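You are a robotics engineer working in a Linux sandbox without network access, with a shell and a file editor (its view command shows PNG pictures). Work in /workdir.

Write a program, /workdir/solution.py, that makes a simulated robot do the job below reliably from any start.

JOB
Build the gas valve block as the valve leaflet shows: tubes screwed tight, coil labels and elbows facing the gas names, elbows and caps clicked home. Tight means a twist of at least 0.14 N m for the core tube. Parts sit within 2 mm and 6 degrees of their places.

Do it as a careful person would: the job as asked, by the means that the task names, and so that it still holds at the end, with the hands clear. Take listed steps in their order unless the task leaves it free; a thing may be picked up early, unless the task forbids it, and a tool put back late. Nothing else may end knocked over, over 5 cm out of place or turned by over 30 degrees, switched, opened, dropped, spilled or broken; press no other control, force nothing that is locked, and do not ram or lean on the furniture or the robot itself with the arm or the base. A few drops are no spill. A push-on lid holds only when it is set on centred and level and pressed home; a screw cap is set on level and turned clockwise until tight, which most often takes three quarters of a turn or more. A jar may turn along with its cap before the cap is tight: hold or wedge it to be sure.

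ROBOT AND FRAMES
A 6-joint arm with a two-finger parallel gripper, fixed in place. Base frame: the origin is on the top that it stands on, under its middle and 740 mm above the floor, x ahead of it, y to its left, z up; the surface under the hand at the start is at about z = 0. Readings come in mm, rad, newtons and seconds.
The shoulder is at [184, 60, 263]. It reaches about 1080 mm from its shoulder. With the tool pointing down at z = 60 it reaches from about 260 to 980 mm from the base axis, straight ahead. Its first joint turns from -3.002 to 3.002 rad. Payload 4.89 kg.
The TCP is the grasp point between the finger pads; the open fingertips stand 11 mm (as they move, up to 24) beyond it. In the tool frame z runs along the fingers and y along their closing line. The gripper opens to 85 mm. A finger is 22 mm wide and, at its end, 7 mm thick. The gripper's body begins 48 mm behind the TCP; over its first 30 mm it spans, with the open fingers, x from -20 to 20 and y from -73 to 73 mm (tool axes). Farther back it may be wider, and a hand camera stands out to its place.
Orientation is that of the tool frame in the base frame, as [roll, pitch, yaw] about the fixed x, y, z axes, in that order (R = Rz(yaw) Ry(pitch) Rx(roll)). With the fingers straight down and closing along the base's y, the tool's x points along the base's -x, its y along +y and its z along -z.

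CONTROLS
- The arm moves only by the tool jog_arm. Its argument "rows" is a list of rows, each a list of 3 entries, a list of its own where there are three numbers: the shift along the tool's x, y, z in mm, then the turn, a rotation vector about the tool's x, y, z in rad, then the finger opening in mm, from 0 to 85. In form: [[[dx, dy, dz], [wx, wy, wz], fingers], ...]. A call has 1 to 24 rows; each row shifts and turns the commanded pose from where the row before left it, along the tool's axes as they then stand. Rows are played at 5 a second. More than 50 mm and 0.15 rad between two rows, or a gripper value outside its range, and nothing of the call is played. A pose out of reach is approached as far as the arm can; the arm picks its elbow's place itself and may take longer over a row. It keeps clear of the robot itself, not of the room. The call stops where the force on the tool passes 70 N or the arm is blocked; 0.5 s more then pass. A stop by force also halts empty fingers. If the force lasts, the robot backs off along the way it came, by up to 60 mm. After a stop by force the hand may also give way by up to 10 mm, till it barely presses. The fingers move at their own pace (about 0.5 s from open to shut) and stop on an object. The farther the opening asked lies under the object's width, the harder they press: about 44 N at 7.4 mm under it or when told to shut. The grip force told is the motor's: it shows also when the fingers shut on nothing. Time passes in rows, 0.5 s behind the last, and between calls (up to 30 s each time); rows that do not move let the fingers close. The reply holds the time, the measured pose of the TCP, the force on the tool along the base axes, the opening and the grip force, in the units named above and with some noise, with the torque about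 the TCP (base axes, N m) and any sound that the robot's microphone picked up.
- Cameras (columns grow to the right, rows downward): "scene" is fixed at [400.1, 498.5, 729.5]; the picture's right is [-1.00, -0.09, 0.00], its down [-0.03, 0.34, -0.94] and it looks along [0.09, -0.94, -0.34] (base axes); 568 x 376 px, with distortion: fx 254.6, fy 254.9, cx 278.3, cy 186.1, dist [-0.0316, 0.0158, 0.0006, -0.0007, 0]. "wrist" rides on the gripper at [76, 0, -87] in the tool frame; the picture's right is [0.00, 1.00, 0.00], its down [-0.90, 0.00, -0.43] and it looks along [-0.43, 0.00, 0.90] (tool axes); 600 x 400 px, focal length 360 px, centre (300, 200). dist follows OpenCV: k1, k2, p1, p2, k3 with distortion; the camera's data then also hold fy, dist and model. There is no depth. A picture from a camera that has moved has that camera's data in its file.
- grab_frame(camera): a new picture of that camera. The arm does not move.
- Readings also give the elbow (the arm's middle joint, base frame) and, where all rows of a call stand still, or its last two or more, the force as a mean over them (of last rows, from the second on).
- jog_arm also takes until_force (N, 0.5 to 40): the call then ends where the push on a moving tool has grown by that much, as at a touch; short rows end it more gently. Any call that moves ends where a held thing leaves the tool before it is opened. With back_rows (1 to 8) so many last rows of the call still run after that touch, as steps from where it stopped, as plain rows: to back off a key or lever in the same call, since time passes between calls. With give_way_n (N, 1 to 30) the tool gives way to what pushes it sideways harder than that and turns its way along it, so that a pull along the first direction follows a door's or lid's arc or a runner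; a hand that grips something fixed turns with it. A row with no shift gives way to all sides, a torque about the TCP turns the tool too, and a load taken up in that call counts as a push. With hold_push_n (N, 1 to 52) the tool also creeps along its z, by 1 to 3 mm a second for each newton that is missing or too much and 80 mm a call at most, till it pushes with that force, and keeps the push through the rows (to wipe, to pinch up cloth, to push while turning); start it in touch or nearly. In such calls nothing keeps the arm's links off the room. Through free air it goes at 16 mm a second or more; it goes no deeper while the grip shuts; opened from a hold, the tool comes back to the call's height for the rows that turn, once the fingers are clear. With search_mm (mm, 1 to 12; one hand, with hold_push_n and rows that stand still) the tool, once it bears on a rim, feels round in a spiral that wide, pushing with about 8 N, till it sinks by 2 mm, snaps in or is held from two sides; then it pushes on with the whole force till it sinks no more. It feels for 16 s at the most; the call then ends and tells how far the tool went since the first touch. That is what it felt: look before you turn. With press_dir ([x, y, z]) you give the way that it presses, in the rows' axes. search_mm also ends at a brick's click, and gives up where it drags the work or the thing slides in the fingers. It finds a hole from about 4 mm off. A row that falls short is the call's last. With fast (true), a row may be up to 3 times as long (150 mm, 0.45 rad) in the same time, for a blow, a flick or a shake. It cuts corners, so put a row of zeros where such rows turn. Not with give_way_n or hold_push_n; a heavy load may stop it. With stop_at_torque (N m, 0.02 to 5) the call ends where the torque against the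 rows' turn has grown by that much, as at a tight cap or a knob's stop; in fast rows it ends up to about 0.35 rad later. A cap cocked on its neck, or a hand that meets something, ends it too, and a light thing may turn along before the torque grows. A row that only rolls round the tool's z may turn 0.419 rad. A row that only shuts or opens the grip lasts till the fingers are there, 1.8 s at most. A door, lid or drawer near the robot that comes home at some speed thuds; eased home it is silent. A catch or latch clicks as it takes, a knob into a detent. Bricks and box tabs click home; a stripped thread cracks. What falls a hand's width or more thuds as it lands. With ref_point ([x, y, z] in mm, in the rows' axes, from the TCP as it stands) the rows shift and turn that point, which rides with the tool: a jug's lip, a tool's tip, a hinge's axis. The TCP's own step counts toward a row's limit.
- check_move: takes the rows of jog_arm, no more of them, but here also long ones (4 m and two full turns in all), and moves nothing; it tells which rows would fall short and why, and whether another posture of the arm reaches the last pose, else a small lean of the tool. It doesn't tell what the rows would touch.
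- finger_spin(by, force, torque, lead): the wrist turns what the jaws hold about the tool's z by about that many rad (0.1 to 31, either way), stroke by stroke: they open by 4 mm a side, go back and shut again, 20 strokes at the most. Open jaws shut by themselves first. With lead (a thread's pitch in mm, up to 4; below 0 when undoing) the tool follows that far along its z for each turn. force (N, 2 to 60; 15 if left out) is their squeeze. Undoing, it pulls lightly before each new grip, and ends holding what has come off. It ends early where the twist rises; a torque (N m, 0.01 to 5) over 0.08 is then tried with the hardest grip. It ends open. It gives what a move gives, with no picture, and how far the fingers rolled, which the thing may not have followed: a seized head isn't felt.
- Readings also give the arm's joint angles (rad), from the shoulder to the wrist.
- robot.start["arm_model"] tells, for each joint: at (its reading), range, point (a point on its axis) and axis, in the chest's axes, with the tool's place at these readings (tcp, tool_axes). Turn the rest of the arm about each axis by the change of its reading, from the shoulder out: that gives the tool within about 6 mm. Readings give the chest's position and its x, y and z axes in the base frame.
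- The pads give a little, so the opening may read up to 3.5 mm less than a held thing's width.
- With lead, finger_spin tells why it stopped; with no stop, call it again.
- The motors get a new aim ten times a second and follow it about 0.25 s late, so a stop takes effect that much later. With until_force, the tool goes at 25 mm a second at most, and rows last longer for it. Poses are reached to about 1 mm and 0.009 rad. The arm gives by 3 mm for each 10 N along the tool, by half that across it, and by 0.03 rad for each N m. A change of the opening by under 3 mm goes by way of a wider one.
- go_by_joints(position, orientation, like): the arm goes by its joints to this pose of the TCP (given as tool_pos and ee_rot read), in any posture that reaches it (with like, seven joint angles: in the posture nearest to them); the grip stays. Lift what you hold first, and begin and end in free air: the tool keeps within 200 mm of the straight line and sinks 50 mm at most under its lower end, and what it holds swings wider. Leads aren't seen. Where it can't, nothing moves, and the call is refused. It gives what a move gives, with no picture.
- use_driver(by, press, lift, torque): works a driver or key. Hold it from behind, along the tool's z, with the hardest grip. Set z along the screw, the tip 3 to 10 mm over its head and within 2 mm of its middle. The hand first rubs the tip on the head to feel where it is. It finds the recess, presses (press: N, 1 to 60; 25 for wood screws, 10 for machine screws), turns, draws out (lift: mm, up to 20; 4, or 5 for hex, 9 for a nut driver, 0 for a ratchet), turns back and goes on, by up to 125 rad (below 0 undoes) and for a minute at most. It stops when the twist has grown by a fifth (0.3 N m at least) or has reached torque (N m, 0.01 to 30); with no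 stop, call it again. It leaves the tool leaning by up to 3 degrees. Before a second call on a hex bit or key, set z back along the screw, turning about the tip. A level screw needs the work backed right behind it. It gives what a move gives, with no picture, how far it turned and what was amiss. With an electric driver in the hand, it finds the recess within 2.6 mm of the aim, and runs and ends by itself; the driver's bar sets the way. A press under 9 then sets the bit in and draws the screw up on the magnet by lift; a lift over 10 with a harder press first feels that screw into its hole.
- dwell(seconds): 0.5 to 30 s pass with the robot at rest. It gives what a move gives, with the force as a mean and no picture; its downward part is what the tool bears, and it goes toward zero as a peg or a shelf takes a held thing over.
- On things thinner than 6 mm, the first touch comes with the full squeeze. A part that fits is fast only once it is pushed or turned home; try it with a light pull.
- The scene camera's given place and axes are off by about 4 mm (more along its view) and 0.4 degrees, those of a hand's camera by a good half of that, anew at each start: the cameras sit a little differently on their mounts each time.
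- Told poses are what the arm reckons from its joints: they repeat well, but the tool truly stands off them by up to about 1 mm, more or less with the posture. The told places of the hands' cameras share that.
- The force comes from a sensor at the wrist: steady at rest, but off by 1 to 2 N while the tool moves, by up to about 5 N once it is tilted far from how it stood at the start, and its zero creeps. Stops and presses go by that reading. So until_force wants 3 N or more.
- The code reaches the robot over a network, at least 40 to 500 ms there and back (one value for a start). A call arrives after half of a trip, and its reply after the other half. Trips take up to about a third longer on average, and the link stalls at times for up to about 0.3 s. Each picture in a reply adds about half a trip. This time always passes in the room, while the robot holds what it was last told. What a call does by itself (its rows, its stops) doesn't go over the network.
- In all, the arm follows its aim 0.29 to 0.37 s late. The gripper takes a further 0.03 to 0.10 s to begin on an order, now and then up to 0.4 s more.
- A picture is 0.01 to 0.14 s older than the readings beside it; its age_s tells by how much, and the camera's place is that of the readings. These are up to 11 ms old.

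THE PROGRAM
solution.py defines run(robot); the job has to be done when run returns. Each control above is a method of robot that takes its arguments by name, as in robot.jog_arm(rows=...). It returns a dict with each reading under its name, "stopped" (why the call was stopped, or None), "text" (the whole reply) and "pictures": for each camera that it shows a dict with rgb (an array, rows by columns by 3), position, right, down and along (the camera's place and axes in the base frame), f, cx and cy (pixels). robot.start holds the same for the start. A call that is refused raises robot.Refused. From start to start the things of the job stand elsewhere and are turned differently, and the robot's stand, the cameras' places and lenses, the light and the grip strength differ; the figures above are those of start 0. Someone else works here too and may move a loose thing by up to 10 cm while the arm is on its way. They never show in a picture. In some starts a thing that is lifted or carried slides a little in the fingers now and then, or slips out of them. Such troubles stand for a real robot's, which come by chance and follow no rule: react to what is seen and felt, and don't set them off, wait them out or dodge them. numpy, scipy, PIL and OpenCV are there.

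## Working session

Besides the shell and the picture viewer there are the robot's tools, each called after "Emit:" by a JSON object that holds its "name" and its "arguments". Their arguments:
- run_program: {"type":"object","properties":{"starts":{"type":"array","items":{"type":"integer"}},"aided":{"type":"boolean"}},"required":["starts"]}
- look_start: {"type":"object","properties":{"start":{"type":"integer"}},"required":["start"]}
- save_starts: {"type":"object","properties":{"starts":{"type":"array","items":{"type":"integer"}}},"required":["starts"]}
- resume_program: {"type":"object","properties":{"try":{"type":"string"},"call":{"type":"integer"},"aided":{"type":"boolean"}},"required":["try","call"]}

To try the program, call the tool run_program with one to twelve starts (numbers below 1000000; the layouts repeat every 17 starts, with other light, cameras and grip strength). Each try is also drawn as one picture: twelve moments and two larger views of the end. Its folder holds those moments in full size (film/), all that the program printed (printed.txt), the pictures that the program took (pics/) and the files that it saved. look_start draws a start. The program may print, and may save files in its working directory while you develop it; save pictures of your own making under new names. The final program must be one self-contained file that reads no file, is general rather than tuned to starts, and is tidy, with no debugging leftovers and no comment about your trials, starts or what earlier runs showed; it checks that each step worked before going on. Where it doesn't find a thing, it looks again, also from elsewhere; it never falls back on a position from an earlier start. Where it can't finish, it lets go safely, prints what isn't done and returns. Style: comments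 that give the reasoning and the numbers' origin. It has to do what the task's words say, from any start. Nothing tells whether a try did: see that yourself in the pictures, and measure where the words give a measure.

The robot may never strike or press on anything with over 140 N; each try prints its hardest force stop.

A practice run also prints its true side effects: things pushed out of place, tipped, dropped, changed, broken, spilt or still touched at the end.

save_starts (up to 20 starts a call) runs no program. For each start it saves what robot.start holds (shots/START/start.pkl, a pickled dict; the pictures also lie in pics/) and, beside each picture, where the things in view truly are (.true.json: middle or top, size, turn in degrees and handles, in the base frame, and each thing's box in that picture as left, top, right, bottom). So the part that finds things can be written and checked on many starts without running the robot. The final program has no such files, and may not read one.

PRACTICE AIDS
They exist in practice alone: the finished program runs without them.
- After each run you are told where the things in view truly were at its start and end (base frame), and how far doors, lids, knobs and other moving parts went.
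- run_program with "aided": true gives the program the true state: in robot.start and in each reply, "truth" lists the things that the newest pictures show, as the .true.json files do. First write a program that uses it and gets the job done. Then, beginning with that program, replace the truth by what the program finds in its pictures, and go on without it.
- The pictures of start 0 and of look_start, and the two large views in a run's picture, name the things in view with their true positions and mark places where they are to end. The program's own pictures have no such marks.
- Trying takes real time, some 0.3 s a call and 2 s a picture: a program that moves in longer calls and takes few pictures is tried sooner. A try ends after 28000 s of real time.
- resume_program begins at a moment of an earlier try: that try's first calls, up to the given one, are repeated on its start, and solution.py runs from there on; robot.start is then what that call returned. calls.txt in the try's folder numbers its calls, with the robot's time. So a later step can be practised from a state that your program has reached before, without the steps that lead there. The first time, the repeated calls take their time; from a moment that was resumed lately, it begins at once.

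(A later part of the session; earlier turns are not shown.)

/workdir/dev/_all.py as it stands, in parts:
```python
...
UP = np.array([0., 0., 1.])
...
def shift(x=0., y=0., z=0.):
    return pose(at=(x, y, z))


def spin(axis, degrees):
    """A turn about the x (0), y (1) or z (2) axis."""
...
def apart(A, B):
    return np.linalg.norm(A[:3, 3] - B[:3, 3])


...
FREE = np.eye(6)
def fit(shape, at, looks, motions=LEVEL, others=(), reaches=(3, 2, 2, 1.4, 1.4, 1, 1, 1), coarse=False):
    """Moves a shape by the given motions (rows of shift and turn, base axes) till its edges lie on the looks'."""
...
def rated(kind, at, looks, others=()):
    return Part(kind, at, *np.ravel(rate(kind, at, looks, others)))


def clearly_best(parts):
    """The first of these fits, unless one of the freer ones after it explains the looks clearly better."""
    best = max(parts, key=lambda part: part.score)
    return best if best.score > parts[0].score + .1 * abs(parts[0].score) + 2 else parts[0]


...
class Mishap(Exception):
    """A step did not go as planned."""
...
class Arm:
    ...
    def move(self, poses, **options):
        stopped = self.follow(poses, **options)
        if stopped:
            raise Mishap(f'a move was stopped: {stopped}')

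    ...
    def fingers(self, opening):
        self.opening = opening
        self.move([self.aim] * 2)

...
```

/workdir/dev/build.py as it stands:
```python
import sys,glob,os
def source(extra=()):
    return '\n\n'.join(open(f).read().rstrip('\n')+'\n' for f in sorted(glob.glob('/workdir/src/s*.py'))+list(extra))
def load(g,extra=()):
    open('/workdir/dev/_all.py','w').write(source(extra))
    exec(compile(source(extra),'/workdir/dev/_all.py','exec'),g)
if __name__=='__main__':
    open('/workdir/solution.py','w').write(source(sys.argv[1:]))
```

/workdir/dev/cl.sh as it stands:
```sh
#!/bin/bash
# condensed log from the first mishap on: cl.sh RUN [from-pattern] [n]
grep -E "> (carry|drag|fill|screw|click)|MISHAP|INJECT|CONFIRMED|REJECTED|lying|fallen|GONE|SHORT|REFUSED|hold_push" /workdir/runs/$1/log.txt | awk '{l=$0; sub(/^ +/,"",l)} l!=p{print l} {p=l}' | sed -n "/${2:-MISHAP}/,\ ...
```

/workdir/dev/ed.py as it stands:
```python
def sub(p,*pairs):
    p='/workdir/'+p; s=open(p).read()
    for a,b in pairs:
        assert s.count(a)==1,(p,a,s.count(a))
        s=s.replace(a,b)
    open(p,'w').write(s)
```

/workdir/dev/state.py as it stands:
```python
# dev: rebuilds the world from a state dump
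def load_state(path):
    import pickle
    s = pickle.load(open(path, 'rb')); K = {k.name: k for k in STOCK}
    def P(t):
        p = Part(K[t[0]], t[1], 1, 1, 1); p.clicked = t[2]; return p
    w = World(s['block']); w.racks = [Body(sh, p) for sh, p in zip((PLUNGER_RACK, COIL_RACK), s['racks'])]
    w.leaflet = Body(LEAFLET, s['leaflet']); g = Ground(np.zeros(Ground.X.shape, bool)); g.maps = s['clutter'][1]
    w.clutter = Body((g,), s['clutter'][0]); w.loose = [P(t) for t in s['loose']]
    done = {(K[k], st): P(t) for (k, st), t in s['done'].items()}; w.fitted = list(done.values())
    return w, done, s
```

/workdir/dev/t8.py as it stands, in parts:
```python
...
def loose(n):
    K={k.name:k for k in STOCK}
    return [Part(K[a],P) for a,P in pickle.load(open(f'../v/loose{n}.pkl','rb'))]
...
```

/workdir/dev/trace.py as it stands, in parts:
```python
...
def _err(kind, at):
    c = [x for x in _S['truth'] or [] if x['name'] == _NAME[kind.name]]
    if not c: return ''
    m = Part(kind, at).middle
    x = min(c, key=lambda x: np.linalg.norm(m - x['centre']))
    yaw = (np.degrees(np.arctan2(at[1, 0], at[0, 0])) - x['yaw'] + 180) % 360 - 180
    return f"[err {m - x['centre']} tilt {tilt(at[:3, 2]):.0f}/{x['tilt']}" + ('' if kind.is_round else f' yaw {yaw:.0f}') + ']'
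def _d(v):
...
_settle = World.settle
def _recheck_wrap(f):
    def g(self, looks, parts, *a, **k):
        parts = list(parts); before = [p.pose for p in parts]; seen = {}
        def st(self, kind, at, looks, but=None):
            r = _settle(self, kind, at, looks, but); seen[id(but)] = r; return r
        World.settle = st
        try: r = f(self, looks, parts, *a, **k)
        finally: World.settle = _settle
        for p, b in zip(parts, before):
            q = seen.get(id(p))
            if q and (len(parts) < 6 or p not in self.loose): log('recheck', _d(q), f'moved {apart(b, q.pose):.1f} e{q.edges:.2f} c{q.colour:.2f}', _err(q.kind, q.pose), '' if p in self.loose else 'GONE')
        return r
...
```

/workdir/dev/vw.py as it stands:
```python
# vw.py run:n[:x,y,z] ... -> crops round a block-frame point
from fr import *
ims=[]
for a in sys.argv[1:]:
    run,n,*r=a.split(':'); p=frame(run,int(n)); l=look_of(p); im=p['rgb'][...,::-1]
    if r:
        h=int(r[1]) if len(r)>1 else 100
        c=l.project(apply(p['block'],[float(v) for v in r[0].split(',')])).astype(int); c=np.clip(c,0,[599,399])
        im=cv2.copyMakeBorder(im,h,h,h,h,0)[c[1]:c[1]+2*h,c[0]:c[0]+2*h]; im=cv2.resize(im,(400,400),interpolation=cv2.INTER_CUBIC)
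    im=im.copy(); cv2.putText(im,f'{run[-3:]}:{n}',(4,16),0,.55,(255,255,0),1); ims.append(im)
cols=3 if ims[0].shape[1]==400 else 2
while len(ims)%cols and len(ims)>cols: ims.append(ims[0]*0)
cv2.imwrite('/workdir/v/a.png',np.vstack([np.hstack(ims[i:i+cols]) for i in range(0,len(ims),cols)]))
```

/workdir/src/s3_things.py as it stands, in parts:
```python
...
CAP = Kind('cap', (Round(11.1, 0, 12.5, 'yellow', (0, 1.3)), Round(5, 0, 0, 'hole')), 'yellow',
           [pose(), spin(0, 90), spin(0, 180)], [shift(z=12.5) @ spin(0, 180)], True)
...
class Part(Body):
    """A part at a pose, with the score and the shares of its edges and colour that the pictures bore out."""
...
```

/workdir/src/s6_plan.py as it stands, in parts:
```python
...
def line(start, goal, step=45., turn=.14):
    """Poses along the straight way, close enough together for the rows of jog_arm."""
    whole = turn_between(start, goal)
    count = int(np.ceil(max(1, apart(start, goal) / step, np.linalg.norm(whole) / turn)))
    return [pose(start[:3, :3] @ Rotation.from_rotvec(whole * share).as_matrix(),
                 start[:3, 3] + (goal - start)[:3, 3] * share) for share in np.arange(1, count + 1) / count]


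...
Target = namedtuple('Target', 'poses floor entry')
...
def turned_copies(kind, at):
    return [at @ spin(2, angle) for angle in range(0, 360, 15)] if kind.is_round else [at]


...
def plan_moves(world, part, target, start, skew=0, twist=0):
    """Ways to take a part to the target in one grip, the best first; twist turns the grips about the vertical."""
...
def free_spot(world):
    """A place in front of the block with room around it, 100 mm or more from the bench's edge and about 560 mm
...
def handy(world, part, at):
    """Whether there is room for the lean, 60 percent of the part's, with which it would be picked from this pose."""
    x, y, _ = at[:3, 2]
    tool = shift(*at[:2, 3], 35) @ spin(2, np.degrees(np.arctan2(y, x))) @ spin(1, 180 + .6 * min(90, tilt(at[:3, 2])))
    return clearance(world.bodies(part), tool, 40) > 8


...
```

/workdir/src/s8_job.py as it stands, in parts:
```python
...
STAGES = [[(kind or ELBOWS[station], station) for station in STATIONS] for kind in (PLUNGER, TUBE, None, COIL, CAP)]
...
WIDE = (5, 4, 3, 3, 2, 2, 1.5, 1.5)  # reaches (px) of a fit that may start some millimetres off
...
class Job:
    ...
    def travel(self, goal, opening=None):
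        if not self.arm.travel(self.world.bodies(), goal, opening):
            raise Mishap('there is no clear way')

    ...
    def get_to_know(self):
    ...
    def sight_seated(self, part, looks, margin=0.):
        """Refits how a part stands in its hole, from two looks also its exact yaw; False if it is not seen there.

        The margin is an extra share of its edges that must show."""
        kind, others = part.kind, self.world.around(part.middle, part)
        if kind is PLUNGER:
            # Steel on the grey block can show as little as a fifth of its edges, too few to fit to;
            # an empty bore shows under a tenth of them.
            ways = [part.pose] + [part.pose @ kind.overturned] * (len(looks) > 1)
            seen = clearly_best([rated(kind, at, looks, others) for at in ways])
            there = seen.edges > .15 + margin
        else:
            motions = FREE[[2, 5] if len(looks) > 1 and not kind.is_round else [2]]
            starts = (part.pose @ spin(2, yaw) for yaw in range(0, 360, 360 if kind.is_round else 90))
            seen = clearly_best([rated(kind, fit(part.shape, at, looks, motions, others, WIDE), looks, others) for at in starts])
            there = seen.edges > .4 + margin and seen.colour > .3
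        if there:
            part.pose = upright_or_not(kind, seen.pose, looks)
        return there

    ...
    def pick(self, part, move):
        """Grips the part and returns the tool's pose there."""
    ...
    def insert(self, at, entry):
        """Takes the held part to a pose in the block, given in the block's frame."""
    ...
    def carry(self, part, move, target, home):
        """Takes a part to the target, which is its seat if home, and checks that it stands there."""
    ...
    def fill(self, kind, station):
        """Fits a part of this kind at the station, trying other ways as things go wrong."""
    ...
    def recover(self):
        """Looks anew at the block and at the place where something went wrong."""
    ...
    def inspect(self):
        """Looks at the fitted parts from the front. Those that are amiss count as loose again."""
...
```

```bash
cd /workdir/dev && python - <<'EOF'
from ed import sub
sub('src/s8_job.py',
('''            seen = clearly_best([rated(kind, fit(part.shape, at, looks, motions, others, WIDE), looks, others) for at in starts])
''','''            fits = [rated(kind, fit(part.shape, at, looks, motions, others, WIDE), looks, others) for at in starts]
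            # One look cannot tell a rise from the play in the hole, so what 2 mm of play explain is taken as that.
            level = rated(kind, fit(part.shape, part.pose, looks, FREE[:2], others, WIDE), looks, others)
            if len(looks) == 1 and apart(level.pose, part.pose) < 2:
                fits.insert(0, Part(kind, part.pose, level.score, level.edges, level.colour))
            seen = clearly_best(fits)
'''))
sub('dev/trace.py',
('''            r = _settle(self, kind, at, looks, but); seen[id(but)] = r; return r''','''            r = _settle(self, kind, at, looks, but); seen.setdefault(id(but), r); return r'''),
('''f'moved {apart(b, q.pose):.1f} e{q.edges:.2f} c{q.colour:.2f}', _err(q.kind, q.pose), '' if p in self.loose else 'GONE')''',
 '''f'moved {apart(b, q.pose):.1f} e{q.edges:.2f} c{q.colour:.2f}', _err(q.kind, q.pose), ('' if apart(p.pose, q.pose) < .01 else 'TWIN ' + _d(p) + _err(p.kind, p.pose)) if p in self.loose else 'GONE')'''))
sub('dev/cl.sh',('GONE|','GONE|TWIN|'))
EOF
for s in 170 173 174 175 176; do echo "=== $s"; ./cl.sh 023_start$s MISHAP 200 170 | grep -v "> fill" | awk '/MISHAP|INJECT/{n=5} n>0{print; n--}' | head -48; done
```

```text
=== 170
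! MISHAP the part slipped out
> screw_tight <core tube [-66.   20.   40.4] t0> <target [-66.  20.  40.]>
> carry <core tube [-336.4   95.5    0.1] t0> <move c3.5 w17 o33 lean 0/0> <target [-0. 20. 40.]> True
> screw_tight <core tube [ 0.  20.  40.2] t0> <target [ 0. 20. 40.]>
> carry <core tube [-217.2 -122.    17. ] t100> <move c11.4 w17 o33 lean 55/45> <target [66. 20. 40.]> True
INJECT red elbow [  0.  -22.4 130. ] 13/15
! MISHAP the part slipped out
lying red elbow 3 cpu 0:
fallen red elbow 3 cpu 23: <red elbow [-43.6 -23.3  51. ] t89> e0.71 c0.81 [err [-0.9  0.2  0.1] tilt 89/90 yaw -126]
CONFIRMED <red elbow [-43.3 -23.2  51. ] t89> e0.70 c0.78 [err [-1.1  0.1  0.1] tilt 89/90 yaw -126]
> carry <red elbow [-43.3 -23.2  51. ] t89> <move c9.3 w32 o48 lean 2/0> <target [ -20.6 -243.4    8. ]> False
INJECT coil [-67.1  19.4 112.7] 9/9
! MISHAP the part slipped out
> carry <coil [298.4 145.8   0.1] t0> <move c3.4 w32 o48 lean 0/0> <target [ 0. 20. 55.]> True
> carry <coil [ 259.1 -161.8    0.1] t0> <move c5.0 w32 o48 lean 30/30> <target [66. 20. 55.]> True
> carry <cap [-106.  -127.3    0.1] t0> <move c7.9 w22 o38 lean 0/0> <target [-66.   20.   89.5]> True
> carry <cap [103.4 -91.2   0.1] t0> <move c8.0 w22 o38 lean 0/0> <target [ 0.  20.  89.5]> True
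=== 173
! MISHAP the part slipped out
recheck <green elbow [-41.8 105.4  12.5] t98> moved 6.9 e0.11 c0.38 [err [ 0.7 12.7  5.9] tilt 98/90 yaw 150] GONE
lying green elbow 3 cpu 1: <green elbow [-45.7 123.4   7.8] t90> e0.71 c0.86 [err [-0.6 -0.1 -0. ] tilt 90/90 yaw -72]
CONFIRMED <green elbow [-45.7 123.4   7.8] t90> e0.73 c0.87 [err [-0.7 -0.  -0. ] tilt 90/90 yaw -72]
lying core tube 6 cpu 0: <core tube [-36.4  80.3  16.7] t100> e0.61 c0.79 [err [-0.5  0.2 -0. ] tilt 100/100]
INJECT red elbow [-103.9  -53.3  104.4] 7/16
! MISHAP the part slipped out
lying red elbow 3 cpu 1: <red elbow [-97.8 -62.3  15.4] t87> e0.72 c0.90 [err [-0.2  0.1  1. ] tilt 87/88 yaw 7]
CONFIRMED <red elbow [-97.4 -62.5  15.4] t87> e0.76 c0.77 [err [-0.5  0.4  1. ] tilt 87/88 yaw 6]
> carry <red elbow [-97.4 -62.5  15.4] t87> <move c8.6 w31 o47 lean 16/0> <target [ 123.3 -261.2    8. ]> False
INJECT red elbow [ -43.3 -119.3   96.5] 3/10
! MISHAP the part slipped out
lying red elbow 3 cpu 0: <red elbow [ -45.7 -109.4    7.8] t90> e0.74 c0.90 [err [-0.6  0.4 -0. ] tilt 90/90 yaw 68]
CONFIRMED <red elbow [ -45.4 -109.1    7.8] t90> e0.72 c0.87 [err [-0.9  0.1 -0. ] tilt 90/90 yaw 68]
> carry <red elbow [ -45.4 -109.1    7.8] t90> <move c7.8 w31 o47 lean 0/0> <target [ 123.3 -261.2    8. ]> False
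INJECT red elbow [ 124.6 -260.6   33.5] 10/10
! MISHAP the part slipped out
lying red elbow 3 cpu 0: <red elbow [ 117.1 -271.6    7.8] t90> e0.70 c0.92 [err [-0.7 -0.3 -0. ] tilt 90/90 yaw 85]
CONFIRMED <red elbow [ 117.1 -271.4    7.8] t90> e0.77 c0.90 [err [-0.8 -0.5 -0. ] tilt 90/90 yaw 85]
> carry <red elbow [ 117.1 -271.4    7.8] t90> <move c14.7 w32 o48 lean 60/30> <target [ -0. -22.  53.]> True
#508 t1008 jog 3 {'hold_push_n': 10, 'search_mm': 3, 'press_dir': [0.4960120703686474, -0.0013829254138982882, 0.8683145245623313]} -> [ 14.9 -30.7  72.2] F[1.4 1.1 2. ] 
=== 174
! MISHAP the part slipped out
lying core tube 3 cpu 0: <core tube [-166.2 -121.3   -0. ] t0> e0.77 c0.80 [err [-1.1  1.3 -0. ] tilt 0/0]
CONFIRMED <core tube [-165.9 -121.3   -0. ] t0> e0.79 c0.82 [err [-1.1  1.  -0. ] tilt 0/0]
> carry <core tube [-165.9 -121.3   -0. ] t0> <move c3.2 w17 o33 lean 0/0> <target [-66.  20.  40.]> True
> screw_tight <core tube [-66.   20.   40.2] t0> <target [-66.  20.  40.]>
! MISHAP the part slipped out
lying core tube 3 cpu 0: <core tube [-201.1   39.1   19. ] t0> e0.75 c0.65 [err [-1.  1.  0.] tilt 0/0]
CONFIRMED <core tube [-201.1   39.1   19. ] t0> e0.73 c0.65 [err [-1.  1.  0.] tilt 0/0]
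> carry <core tube [-201.1   39.1   19. ] t0> <move c3.1 w17 o33 lean 0/0> <target [66. 20. 40.]> True
INJECT core tube [-94.3  51.3 175.6] 5/11
! MISHAP the part slipped out
lying core tube 3 cpu 0: <core tube [-92.3 100.   16.9] t100> e0.74 c0.83 [err [-0.9  0.7 -0. ] tilt 100/100]
CONFIRMED <core tube [-92.3  99.9  16.9] t100> e0.73 c0.82 [err [-1.1  0.7 -0. ] tilt 100/100]
> carry <core tube [-92.3  99.9  16.9] t100> <move c5.8 w28 o44 lean 16/5> <target [  11.7 -264.8   16.9]> False
! MISHAP the part slipped out
recheck <green elbow [-149.5  101.1    7.6] t91> moved 8.8 e0.66 c0.88 [err [-0.7  0.4  0.3] tilt 91/90 yaw -171] GONE
lying green elbow 3 cpu 0: <green elbow [-149.6  100.9    8. ] t90> e0.64 c0.89 [err [-0.8  0.5 -0. ] tilt 90/90 yaw -72]
CONFIRMED <green elbow [-149.4  100.9    8. ] t90> e0.77 c0.85 [err [-0.8  0.3 -0. ] tilt 90/90 yaw -72]
lying core tube 6 cpu 0: <core tube [-93.9  91.7  16.9] t100> e0.75 c0.80 [err [-1.7  0.6 -0. ] tilt 100/100]
INJECT core tube [ -57.2 -124.3  138.4] 7/14
! MISHAP the part slipped out
lying core tube 3 cpu 0: <core tube [ -98.9 -143.6   16.9] t100> e0.68 c0.78 [err [-0.6  1.1 -0. ] tilt 100/100]
CONFIRMED <core tube [ -98.7 -143.4   16.9] t100> e0.71 c0.76 [err [-0.8  0.9 -0. ] tilt 100/100]
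> carry <core tube [ -98.7 -143.4   16.9] t100> <move c5.0 w28 o44 lean 6/5> <target [  11.7 -264.8   16.9]> False
INJECT core tube [  13.  -264.    42.1] 4/4
! MISHAP the part slipped out
lying core tube 3 cpu 0: <core tube [   9.  -266.6   16.9] t100> e0.69 c0.82 [err [-1.1  0.9 -0. ] tilt 100/100]
CONFIRMED <core tube [   9.2 -266.6   16.9] t100> e0.72 c0.80 [err [-1.1  0.6 -0. ] tilt 100/100]
> carry <core tube [   9.2 -266.6   16.9] t100> <move c11.9 w17 o33 lean 40/60> <target [66. 20. 40.]> True
> screw_tight <core tube [66.  20.  40.2] t0> <target [66. 20. 40.]>
INJECT green elbow [  -8.5 -223.9   62.1] 4/23
! MISHAP the part slipped out
lying green elbow 3 cpu 0: <green elbow [  41.3 -270.1    8. ] t90> e0.75 c0.85 [err [-1.4  0.4 -0. ] tilt 90/90 yaw 85]
CONFIRMED <green elbow [  41.6 -269.9    8. ] t90> e0.72 c0.84 [err [-1.3  0.  -0. ] tilt 90/90 yaw 84]
> carry <green elbow [  41.6 -269.9    8. ] t90> <move c15.7 w32 o40 lean 60/30> <target [-66. -22.  53.]> True
#624 t1268 jog 3 {'hold_push_n': 10, 'search_mm': 3, 'press_dir': [0.5020780778647187, 0.0013773617520307369, 0.8648211992095668]} -> [-48.8 -29.2  73.6] F[1.5 2.1 1.7] w
! MISHAP the part slipped out
lying coil 3 cpu 1: <coil [267.6 163.6  -0. ] t0> e0.74 c0.83 [err [-1.6  0.8  0. ] tilt 0/0 yaw 1]
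CONFIRMED <coil [267.9 163.7  -0. ] t0> e0.76 c0.78 [err [-1.5  0.5  0. ] tilt 0/0 yaw 0]
> carry <coil [267.9 163.7  -0. ] t0> <move c3.0 w32 o48 lean 0/0> <target [66. 20. 55.]> True
#798 t1597 jog 3 {'hold_push_n': 10, 'search_mm': 3, 'press_dir': [-0.004999979166692707, -0.0015926330083668476, 0.9999862317694346]} -> [67.6 22.5 95.9] F[0.8 2.5 1.7] 
=== 175
! MISHAP the part slipped out
lying blue elbow 3 cpu 0: <blue elbow [-259.4 -140.1   20.7] t37> e0.74 c0.81 [err [-0.5  0.7  0.8] tilt 37/37 yaw 2]
CONFIRMED <blue elbow [-259.1 -140.    20.7] t37> e0.76 c0.80 [err [-0.6  0.5  0.8] tilt 37/37 yaw -0]
> carry <blue elbow [-259.1 -140.    20.7] t37> <move c4.6 w16 o32 lean 22/15> <target [ 66. -22.  53.]> True
> carry <coil [-106.  -108.3   -0. ] t0> <move c3.0 w32 o48 lean 0/0> <target [-66.  20.  55.]> True
=== 176
! MISHAP the part slipped out
lying core tube 3 cpu 0: <core tube [-51.8  85.7  16.9] t100> e0.76 c0.86 [err [-1.6 -0.2 -0. ] tilt 100/100]
CONFIRMED <core tube [-51.6  86.   16.9] t100> e0.74 c0.85 [err [-1.3 -0.4 -0. ] tilt 100/100]
> carry <core tube [-256.5  157.8   -0. ] t0> <move c3.1 w17 o33 lean 0/0> <target [-66.  20.  40.]> True
> screw_tight <core tube [-66.   20.   40.2] t0> <target [-66.  20.  40.]>
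INJECT green elbow [-66.6 -22.7  81.6] 18/18
! MISHAP the part slipped out
lying green elbow 3 cpu 1: <green elbow [-115.5  -88.8    8. ] t90> e0.69 c0.87 [err [-0.7 -1.3 -0. ] tilt 90/90 yaw 83]
CONFIRMED <green elbow [-115.7  -88.6    8. ] t90> e0.80 c0.83 [err [-0.6 -1.2 -0. ] tilt 90/90 yaw 83]
> carry <green elbow [-115.7  -88.6    8. ] t90> <move c6.0 w32 o48 lean 0/0> <target [ 256.6 -240.6    8. ]> False
INJECT green elbow [ 125.7 -159.6   59.2] 6/10
! MISHAP the part slipped out
lying green elbow 3 cpu 0: <green elbow [ 123.5 -161.4    8. ] t90> e0.78 c0.86 [err [-0.9 -0.8 -0. ] tilt 90/90 yaw 63]
CONFIRMED <green elbow [ 123.3 -161.5    8. ] t90> e0.82 c0.83 [err [-1.  -0.7 -0. ] tilt 90/90 yaw 63]
> carry <green elbow [ 123.3 -161.5    8. ] t90> <move c12.3 w32 o48 lean 60/30> <target [-66. -22.  56.]> False
> carry <green elbow [-66.  -22.   54.6] t0> <move c3.9 w16 o32 lean 0/0> <target [-66. -22.  53.]> True
INJECT cap [131.5  30.8 109.3] 6/9
! MISHAP the part slipped out
lying cap 3 cpu 0: <cap [128.7  41.5  10.9] t91> e0.74 c0.92 [err [-0.6 -0.4 -0.2] tilt 91/90]
CONFIRMED <cap [128.6  41.6  10.9] t91> e0.79 c0.91 [err [-0.7 -0.3 -0.2] tilt 91/90]
> carry <cap [266.  165.8  -0. ] t0> <move c8.5 w22 o38 lean 0/0> <target [-0.  20.  89.5]> True
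> carry <cap [128.4  41.2  10.9] t91> <move c12.2 w22 o38 lean 61/30> <target [ 240. -220.    9.]> False
INJECT cap [132.6  97.8 286.8] 15/28
! MISHAP the part slipped out
lying cap 3 cpu 0: <cap [116.4  82.7  -0. ] t0> e0.92 c0.95 [err [-0.6 -0.8  0.3] tilt 0/0]
CONFIRMED <cap [116.5  82.8  -0. ] t0> e0.92 c0.92 [err [-0.5 -0.9  0.3] tilt 0/0]
> carry <cap [116.5  82.8  -0. ] t0> <move c9.3 w22 o38 lean 0/0> <target [66.  20.  89.5]> True
```

```bash
cd /workdir/dev && cat > resume.py <<'EOF'
# dev: continue from a state dump, after some sabotage (STATE and sabotage are defined in the file that follows)
def _resume(self):
    w, done, s = load_state(STATE); self.world, self.done, self.wood, self.correction = w, done, s['wood'], s['correction']
    self.arm.opening = s['opening']
    sabotage(self)
Job.get_to_know = _resume
_inspect = Job.inspect
def _build(self):
    self.get_to_know(); steps = []
    for k, stage in enumerate(STAGES[:LAST + 1]):
        steps += stage
        if all(step in self.done for step in steps): continue
        for _ in range(4):
            for step in steps:
                if step not in self.done: self.fill(*step)
            self.inspect()
            if len(self.done) == len(steps): break
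        else: raise Mishap('a part cannot be made to sit right')
Job.build = _build
def lay(job, part, rest, up=0, spot=None):
    w = job.world; spot = free_spot(w) if spot is None else spot
    poses = [shift(*spot + up * UP) @ spin(2, yaw) @ rest @ spin(2, t) for yaw in range(0, 360, 30) for t in range(0, 360, 45 if part.kind.is_round else 360)]
    tg = Target([p for p in poses if handy(w, part, p)], 0., 0.)
    job.carry(part, plan_moves(w, part, tg, job.arm.aim)[0], tg, False); return w.loose[-1]
def drop_at(job, part, at):
    w = job.world; tg = Target(turned_copies(part.kind, w.block.pose @ at), 0., 0.)
    m = plan_moves(w, part, tg, job.arm.aim)[0]; tool = job.pick(part, m); job.arm.move(line(tool, shift(z=55) @ tool)); job.travel(m.place)
    job.arm.held = None; job.arm.fingers(job.arm.width + 8); job.arm.fingers(0.); job.recover()
EOF
ls ../runs/023_start175/st ../runs/023_start173/st; cat > /tmp/sab.py <<'EOF'
STATE = '/workdir/runs/023_start175/st/%s'
LAST = 4
def sabotage(job):
    w = job.world; caps = [p for p in w.loose if p.kind is CAP]
    p = lay(job, caps[0], CAP.rests[1], 9); p = lay(job, p, CAP.rests[2], 9)
    drop_at(job, caps[1], shift(33, 14, 98))
    drop_at(job, caps[2], shift(-36, -4, 98))
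EOF
f=$(ls ../runs/023_start175/st | grep cap); sed -i "s/%s/$f/" /tmp/sab.py; python build.py trace.py state.py resume.py /tmp/sab.py; echo $f
```

```text
../runs/023_start173/st:
0070_plunger_green.pkl
0133_tube_green.pkl
0304_elbow_green.pkl
0549_coil_green.pkl
0611_cap_green.pkl

../runs/023_start175/st:
0070_plunger_green.pkl
0135_tube_green.pkl
0227_elbow_green.pkl
0357_coil_green.pkl
0420_cap_green.pkl
0420_cap_green.pkl
```

Emit:
{"name": "resume_program", "arguments": {"try": "023_start175", "call": 420, "aided": true}}

```text
start 175: the program ran to its end; ended at 1003 s after 16 calls; force stops 0; side effects: none; picture: runs/024_start175/film.png
truly, at the start (base frame, mm): valve plunger middle [1018.0, 393.0, 20.0], turned -47.0 degrees; valve coil middle [621.0, 374.0, 17.0], turned 70.0 degrees; valve plunger middle [521.0, 249.0, 20.0], turned -176.0 degrees; valve coil middle [350.0, -95.0, 17.0], turned -130.0 degrees; valve plunger middle [546.0, 440.0, 20.0], turned 93.0 degrees; valve coil middle [492.0, 58.0, 22.0], turned 125.0 degrees; core tube middle [916.0, 277.0, 30.0], turned 132.0 degrees; coil cap middle [290.0, 97.0, 6.0], turned 4.0 degrees; green hose elbow middle [782.0, 235.0, 8.0], turned 151.0 degrees; core tube middle [838.0, 389.0, 43.0], turned -126.0 degrees; coil cap middle [578.0, -83.0, 6.0], turned -81.0 degrees; red hose elbow middle [640.0, 78.0, 8.0], turned -5.0 degrees; core tube middle [776.0, 542.0, 30.0], turned -142.0 degrees; coil cap middle [430.0, 230.0, 6.0], turned 54.0 degrees; blue hose elbow middle [711.0, 503.0, 9.0], turned -119.0 degrees; red guide post middle [352.0, -194.0, 43.0], turned -135.0 degrees
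truly, at the end (base frame, mm): valve coil middle [692.0, 249.0, 72.0], turned -135.0 degrees; valve coil middle [599.0, 156.0, 72.0], turned -135.0 degrees; valve coil middle [646.0, 202.0, 72.0], turned -135.0 degrees; core tube middle [595.0, 160.0, 67.0], turned 73.0 degrees; coil cap middle [290.0, 97.0, 6.0], turned 4.0 degrees; green hose elbow middle [653.0, 288.0, 46.0], turned -135.0 degrees; core tube middle [688.0, 253.0, 67.0], turned -132.0 degrees; coil cap middle [395.0, 384.0, 6.0], turned 107.0 degrees; red hose elbow middle [606.0, 242.0, 46.0], turned -135.0 degrees; core tube middle [642.0, 206.0, 67.0], turned -162.0 degrees; coil cap middle [430.0, 230.0, 6.0], turned 54.0 degrees; blue hose elbow middle [559.0, 195.0, 46.0], turned -136.0 degrees; gas manifold middle [629.0, 219.0, 22.0], turned -135.0 degrees; coil rack middle [452.0, 55.0, 8.0], turned -134.0 degrees
Stopped: the part does not stand where it was put.
Not done: cap (green), cap (red), cap (blue)
calls 16 cpu 3 MB 136
```

```bash
cd /workdir && cut -c1-200 runs/024_start175/log.txt | tail -14; ls runs/024_start175/fr; cd dev; python vw.py 024_start175:16
```

```text
  #8 t987 jog 6  -> [259.2 179.   82.4] F[ 0.5  1.  -0.2] w22.0  
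  > set_down [2]
    #10 t993 jog 24  -> [  36.3 -279.6   95.8] F[ 1.5 -1.  -0.9] w22.0  
    #11 t994 jog 1  -> [  42.1 -278.3   57.1] F[ 1.1 -1.1 -0.8] w22.0  
    #12 t995 jog 3  -> [  45.7 -280.7   53.7] F[ 1.8 -0.7 -0.5] w22.0  
    #13 t998 jog 7 {'until_force': 6.0} -> [  45.8 -280.6   29. ] F[ 1.4 -1.4 -0.8] w22.0  
  > let_go
    #14 t999 jog 2  -> [  45.8 -280.6   28.9] F[ 1.5 -1.  -1. ] w29.9  
    #15 t1003 jog 4 {'until_force': 15} -> [  56.6 -321.5   71.7] F[ 1.1 -1.5 -1.5] w29.9  
    = <cap [  38.7 -253.9   20.1] t90> [err [-15.5 146.6  14.1] tilt 90/0]
  #16 grab wrist
  recheck <cap [  38.2 -251.8   11.1] t90> moved 2.2 e0.10 c0.30 [err [21.6 -8.1  5.1] tilt 90/180] GONE
  ! MISHAP the part does not stand where it was put
> come_free
0004.pkl
0016.pkl
```

View /workdir/v/a.png

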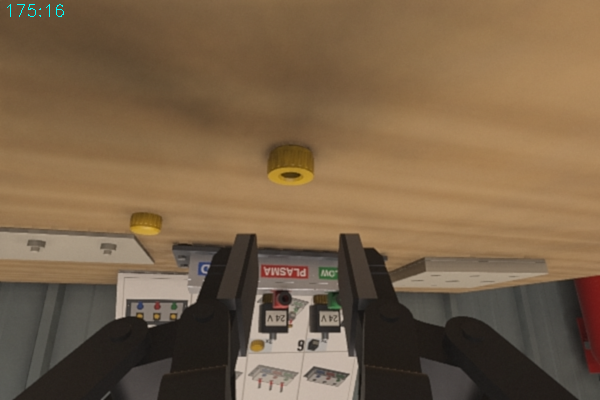

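```bash
cd /workdir/dev && cat > /tmp/sab.py <<'EOF'
STATE = '/workdir/runs/023_start175/st/0420_cap_green.pkl'
LAST = 4
def sabotage(job):
    w = job.world; caps = [p for p in w.loose if p.kind is CAP]
    try: lay(job, caps[0], CAP.rests[1], 9)
    except Mishap: job.recover()
    drop_at(job, caps[1], shift(33, 14, 98))
    drop_at(job, caps[2], shift(-36, -4, 98))
EOF
python build.py trace.py state.py resume.py /tmp/sab.py
```

```text
(no output)
```

Emit:
{"name": "resume_program", "arguments": {"try": "023_start175", "call": 420, "aided": true}}

```text
start 175: the program ran to its end; ended at 1461 s after 320 calls; force stops 0; side effects: none; picture: runs/025_start175/film.png
truly, at the start (base frame, mm): valve plunger middle [1018.0, 393.0, 20.0], turned -47.0 degrees; valve coil middle [621.0, 374.0, 17.0], turned 70.0 degrees; valve plunger middle [521.0, 249.0, 20.0], turned -176.0 degrees; valve coil middle [350.0, -95.0, 17.0], turned -130.0 degrees; valve plunger middle [546.0, 440.0, 20.0], turned 93.0 degrees; valve coil middle [492.0, 58.0, 22.0], turned 125.0 degrees; core tube middle [916.0, 277.0, 30.0], turned 132.0 degrees; coil cap middle [290.0, 97.0, 6.0], turned 4.0 degrees; green hose elbow middle [782.0, 235.0, 8.0], turned 151.0 degrees; core tube middle [838.0, 389.0, 43.0], turned -126.0 degrees; coil cap middle [578.0, -83.0, 6.0], turned -81.0 degrees; red hose elbow middle [640.0, 78.0, 8.0], turned -5.0 degrees; core tube middle [776.0, 542.0, 30.0], turned -142.0 degrees; coil cap middle [430.0, 230.0, 6.0], turned 54.0 degrees; blue hose elbow middle [711.0, 503.0, 9.0], turned -119.0 degrees; red guide post middle [352.0, -194.0, 43.0], turned -135.0 degrees
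truly, at the end (base frame, mm): valve coil middle [692.0, 249.0, 72.0], turned -135.0 degrees; valve coil middle [599.0, 156.0, 72.0], turned -135.0 degrees; valve coil middle [646.0, 202.0, 72.0], turned -135.0 degrees; core tube middle [595.0, 160.0, 67.0], turned 73.0 degrees; coil cap middle [649.0, 249.0, 49.0], turned 16.0 degrees; green hose elbow middle [653.0, 288.0, 46.0], turned -135.0 degrees; core tube middle [688.0, 253.0, 67.0], turned -132.0 degrees; coil cap middle [393.0, 389.0, 6.0], turned 87.0 degrees; red hose elbow middle [606.0, 242.0, 46.0], turned -135.0 degrees; core tube middle [642.0, 206.0, 67.0], turned -162.0 degrees; coil cap middle [612.0, 187.0, 49.0], turned -79.0 degrees; blue hose elbow middle [559.0, 195.0, 46.0], turned -136.0 degrees; gas manifold middle [629.0, 219.0, 22.0], turned -135.0 degrees; valve leaflet middle [810.0, 33.0, 133.0], turned -136.0 degrees; coil rack middle [452.0, 55.0, 8.0], turned -134.0 degrees; plunger rack middle [838.0, 389.0, 10.0], turned -126.0 degrees
cap, green station: no such part is in reach
cap, green station: no such part is in reach
cap, green station: no such part is in reach
Stopped: the cap of the green station could not be fitted.
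Not done: cap (green), cap (red), cap (blue)
calls 320 cpu 70 MB 484
```

```bash
cd /workdir/dev && ./cl.sh 025_start175 carry 80 180
```

```text
> carry <cap [250.2 180.1  -0. ] t0> <move c13.5 w22 o38 lean 45/45> <target [  35.4 -264.6   20.1]> False
recheck <cap [  38.1 -252.7   11.1] t90> moved 1.2 e0.06 c0.27 [err [ 22.6 -13.1   5.1] tilt 90/180] GONE
! MISHAP the part does not stand where it was put
lying cap 3 cpu 0: <cap [  46.2 -284.4   -0. ] t0> e0.92 c0.96 [err [-0.3  0.5  0.3] tilt 0/180]
CONFIRMED <cap [  46.  -284.7   -0. ] t0> e0.90 c0.91 [err [-0.3  0.8  0.3] tilt 0/180]
lying cap 3 cpu 0:
fallen cap 3 cpu 3: <cap [34.5 15.5 42.6] t17> e0.96 c0.83 [err [-0.4 -0.5 -0.4] tilt 17/0] <cap [ 7.1 14.8 96.1] t32> e0.80 c0.75 [err [17.5 20.4 52.4] tilt 32/0]
CONFIRMED <cap [34.3 14.9 42.6] t17> e0.72 c0.76 [err [-0.7  0.  -0.4] tilt 17/0]
lying cap 3 cpu 0:
fallen cap 3 cpu 2: <cap [-29.7 -23.9 100.9] t48> e0.66 c0.43 [err [-18.6  14.1  56.1] tilt 48/0] <cap [-50.1  -7.2  96.7] t57> e0.61 c0.36 [err [11.4 15.9 51.1] tilt 57/0]
REJECTED
lying cap 21 cpu 0:
fallen cap 21 cpu 5: <cap [577.7  13.9  81.1] t37> e0.76 c0.20 [err [-383.3 -380.5   37.1] tilt 37/0] <cap [-41.8 -17.6  94.2] t66> e0.52 c0.38 [err [-9.9 17.  47.8] tilt 66/0]
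REJECTED
lying cap 31 cpu 0:
fallen cap 31 cpu 10: <cap [542.  -61.5  26.9] t2> e0.81 c0.55 [err [-413.3 -305.   -15.8] tilt 2/0] <cap [-37.7 -19.4  86.2] t46> e0.58 c0.45 [err [-12.7  15.2  41.6] tilt 46/0]
CONFIRMED <cap [541.8 -61.7  26.9] t2> e0.87 c0.74 [err [-413.4 -304.8  -15.8] tilt 2/0]
> fill cap green
! MISHAP the cap of the green station could not be fitted
```

```bash
cd /workdir && grep -n -E "grab|> (recover|confirm|hunt|follow|front|survey|blind|pick)|CONF|REJ|lying|fallen" runs/025_start175/log.txt | cut -c1-100 | awk '{ if ($0 ~ /grab/) {printf "%s ", $2} else {print ""; printf "%s ", $0} }' | head -50; cat dev/vw.py
```

```text
2:  > pick <cap [250.2 180.1  -0. ] t0> <move c13.5 w22 o38 lean 45/45> #4 #16 
26:> recover #20 #24 #28 
37:  > follow_block #32 #36 
47:    > front_view #40 #44 
67:  > hunt [3] surveyed=False 
68:    lying cap 3 cpu 0: <cap [  46.2 -284.4   -0. ] t0> e0.92 c0.96 [err [-0.3  0.5  0.3] tilt 0/1 
69:    > confirm <cap [  46.2 -284.4   -0. ] t0> #48 #52 #56 
80:    CONFIRMED <cap [  46.  -284.7   -0. ] t0> e0.90 c0.91 [err [-0.3  0.8  0.3] tilt 0/180] 
81:> pick <cap [ 132.5 -146.    -0. ] t0> <move c6.7 w22 o38 lean 0/0> #60 
97:> recover #74 #78 #82 
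109:  > follow_block #86 #90 
118:    > front_view #94 #98 
138:  > hunt [3] surveyed=False 
139:    lying cap 3 cpu 0: 
140:    fallen cap 3 cpu 3: <cap [34.5 15.5 42.6] t17> e0.96 c0.83 [err [-0.4 -0.5 -0.4] tilt 17/0]  
141:    > confirm <cap [34.5 15.5 42.6] t17> #102 #106 #110 
152:    CONFIRMED <cap [34.3 14.9 42.6] t17> e0.72 c0.76 [err [-0.7  0.  -0.4] tilt 17/0] 
153:> pick <cap [ 325.9 -150.7   -0. ] t0> <move c8.2 w22 o38 lean 15/15> #114 
169:> recover #128 #132 #136 
181:  > follow_block #140 #144 
191:    > front_view #148 #152 
211:  > hunt [3] surveyed=False 
212:    lying cap 3 cpu 0: 
213:    fallen cap 3 cpu 2: <cap [-29.7 -23.9 100.9] t48> e0.66 c0.43 [err [-18.6  14.1  56.1] tilt  
214:    > confirm <cap [-29.7 -23.9 100.9] t48> #156 #160 #164 
225:    REJECTED 
226:    > confirm <cap [-50.1  -7.2  96.7] t57> #169 #173 #177 
238:    REJECTED 
239:    > survey #181 #185 #189 #193 #197 #201 #205 #209 #213 #217 #221 #225 
278:    lying cap 21 cpu 0: 
279:    fallen cap 21 cpu 5: <cap [577.7  13.9  81.1] t37> e0.76 c0.20 [err [-383.3 -380.5   37.1] t 
280:    > confirm <cap [577.7  13.9  81.1] t37> #230 #234 #238 
292:    REJECTED 
293:    > confirm <cap [-41.8 -17.6  94.2] t66> #242 #246 #250 
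304:    REJECTED 
305:    > blind_spots [27] #254 #258 #262 #266 
320:    lying cap 31 cpu 0: 
321:    fallen cap 31 cpu 10: <cap [542.  -61.5  26.9] t2> e0.81 c0.55 [err [-413.3 -305.   -15.8] t 
322:    > confirm <cap [542.  -61.5  26.9] t2> #271 #275 #279 
334:    CONFIRMED <cap [541.8 -61.7  26.9] t2> e0.87 c0.74 [err [-413.4 -304.8  -15.8] tilt 2/0] 
336:  > recover #283 #287 #292 
348:    > follow_block #296 #300 
358:    > hunt [3] surveyed=False 
359:  > recover #304 #308 #312 
370:    > follow_block #316 #320 
380:    > hunt [3] surveyed=False # vw.py run:n[:x,y,z] ... -> crops round a block-frame point
from fr import *
ims=[]
for a in sys.argv[1:]:
    run,n,*r=a.split(':'); p=frame(run,int(n)); l=look_of(p); im=p['rgb'][...,::-1]
    if r:
        h=int(r[1]) if len(r)>1 else 100
        c=l.project(apply(p['block'],[float(v) for v in r[0].split(',')])).astype(int); c=np.clip(c,0,[599,399])
        im=cv2.copyMakeBorder(im,h,h,h,h,0)[c[1]:c[1]+2*h,c[0]:c[0]+2*h]; im=cv2.resize(im,(400,400),interpolation=cv2.INTER_CUBIC)
    im=im.copy(); cv2.putText(im,f'{run[-3:]}:{n}',(4,16),0,.55,(255,255,0),1); ims.append(im)
cols=3 if ims[0].shape[1]==400 else 2
while len(ims)%cols and len(ims)>cols: ims.append(ims[0]*0)
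cv2.imwrite('/workdir/v/a.png',np.vstack([np.hstack(ims[i:i+cols]) for i in range(0,len(ims),cols)]))
```

```bash
cd /workdir/dev; R=025_start175; python vw.py $R:48:46,-284,6:45 $R:52:46,-284,6:45 $R:56:46,-284,6:45 $R:128:0,0,50:150 $R:132:0,0,50:150 $R:136:0,0,50:150 $R:140:0,0,50:150 $R:148:0,0,50:180 $R:152:0,0,50:180
```

```text
(no output)
```

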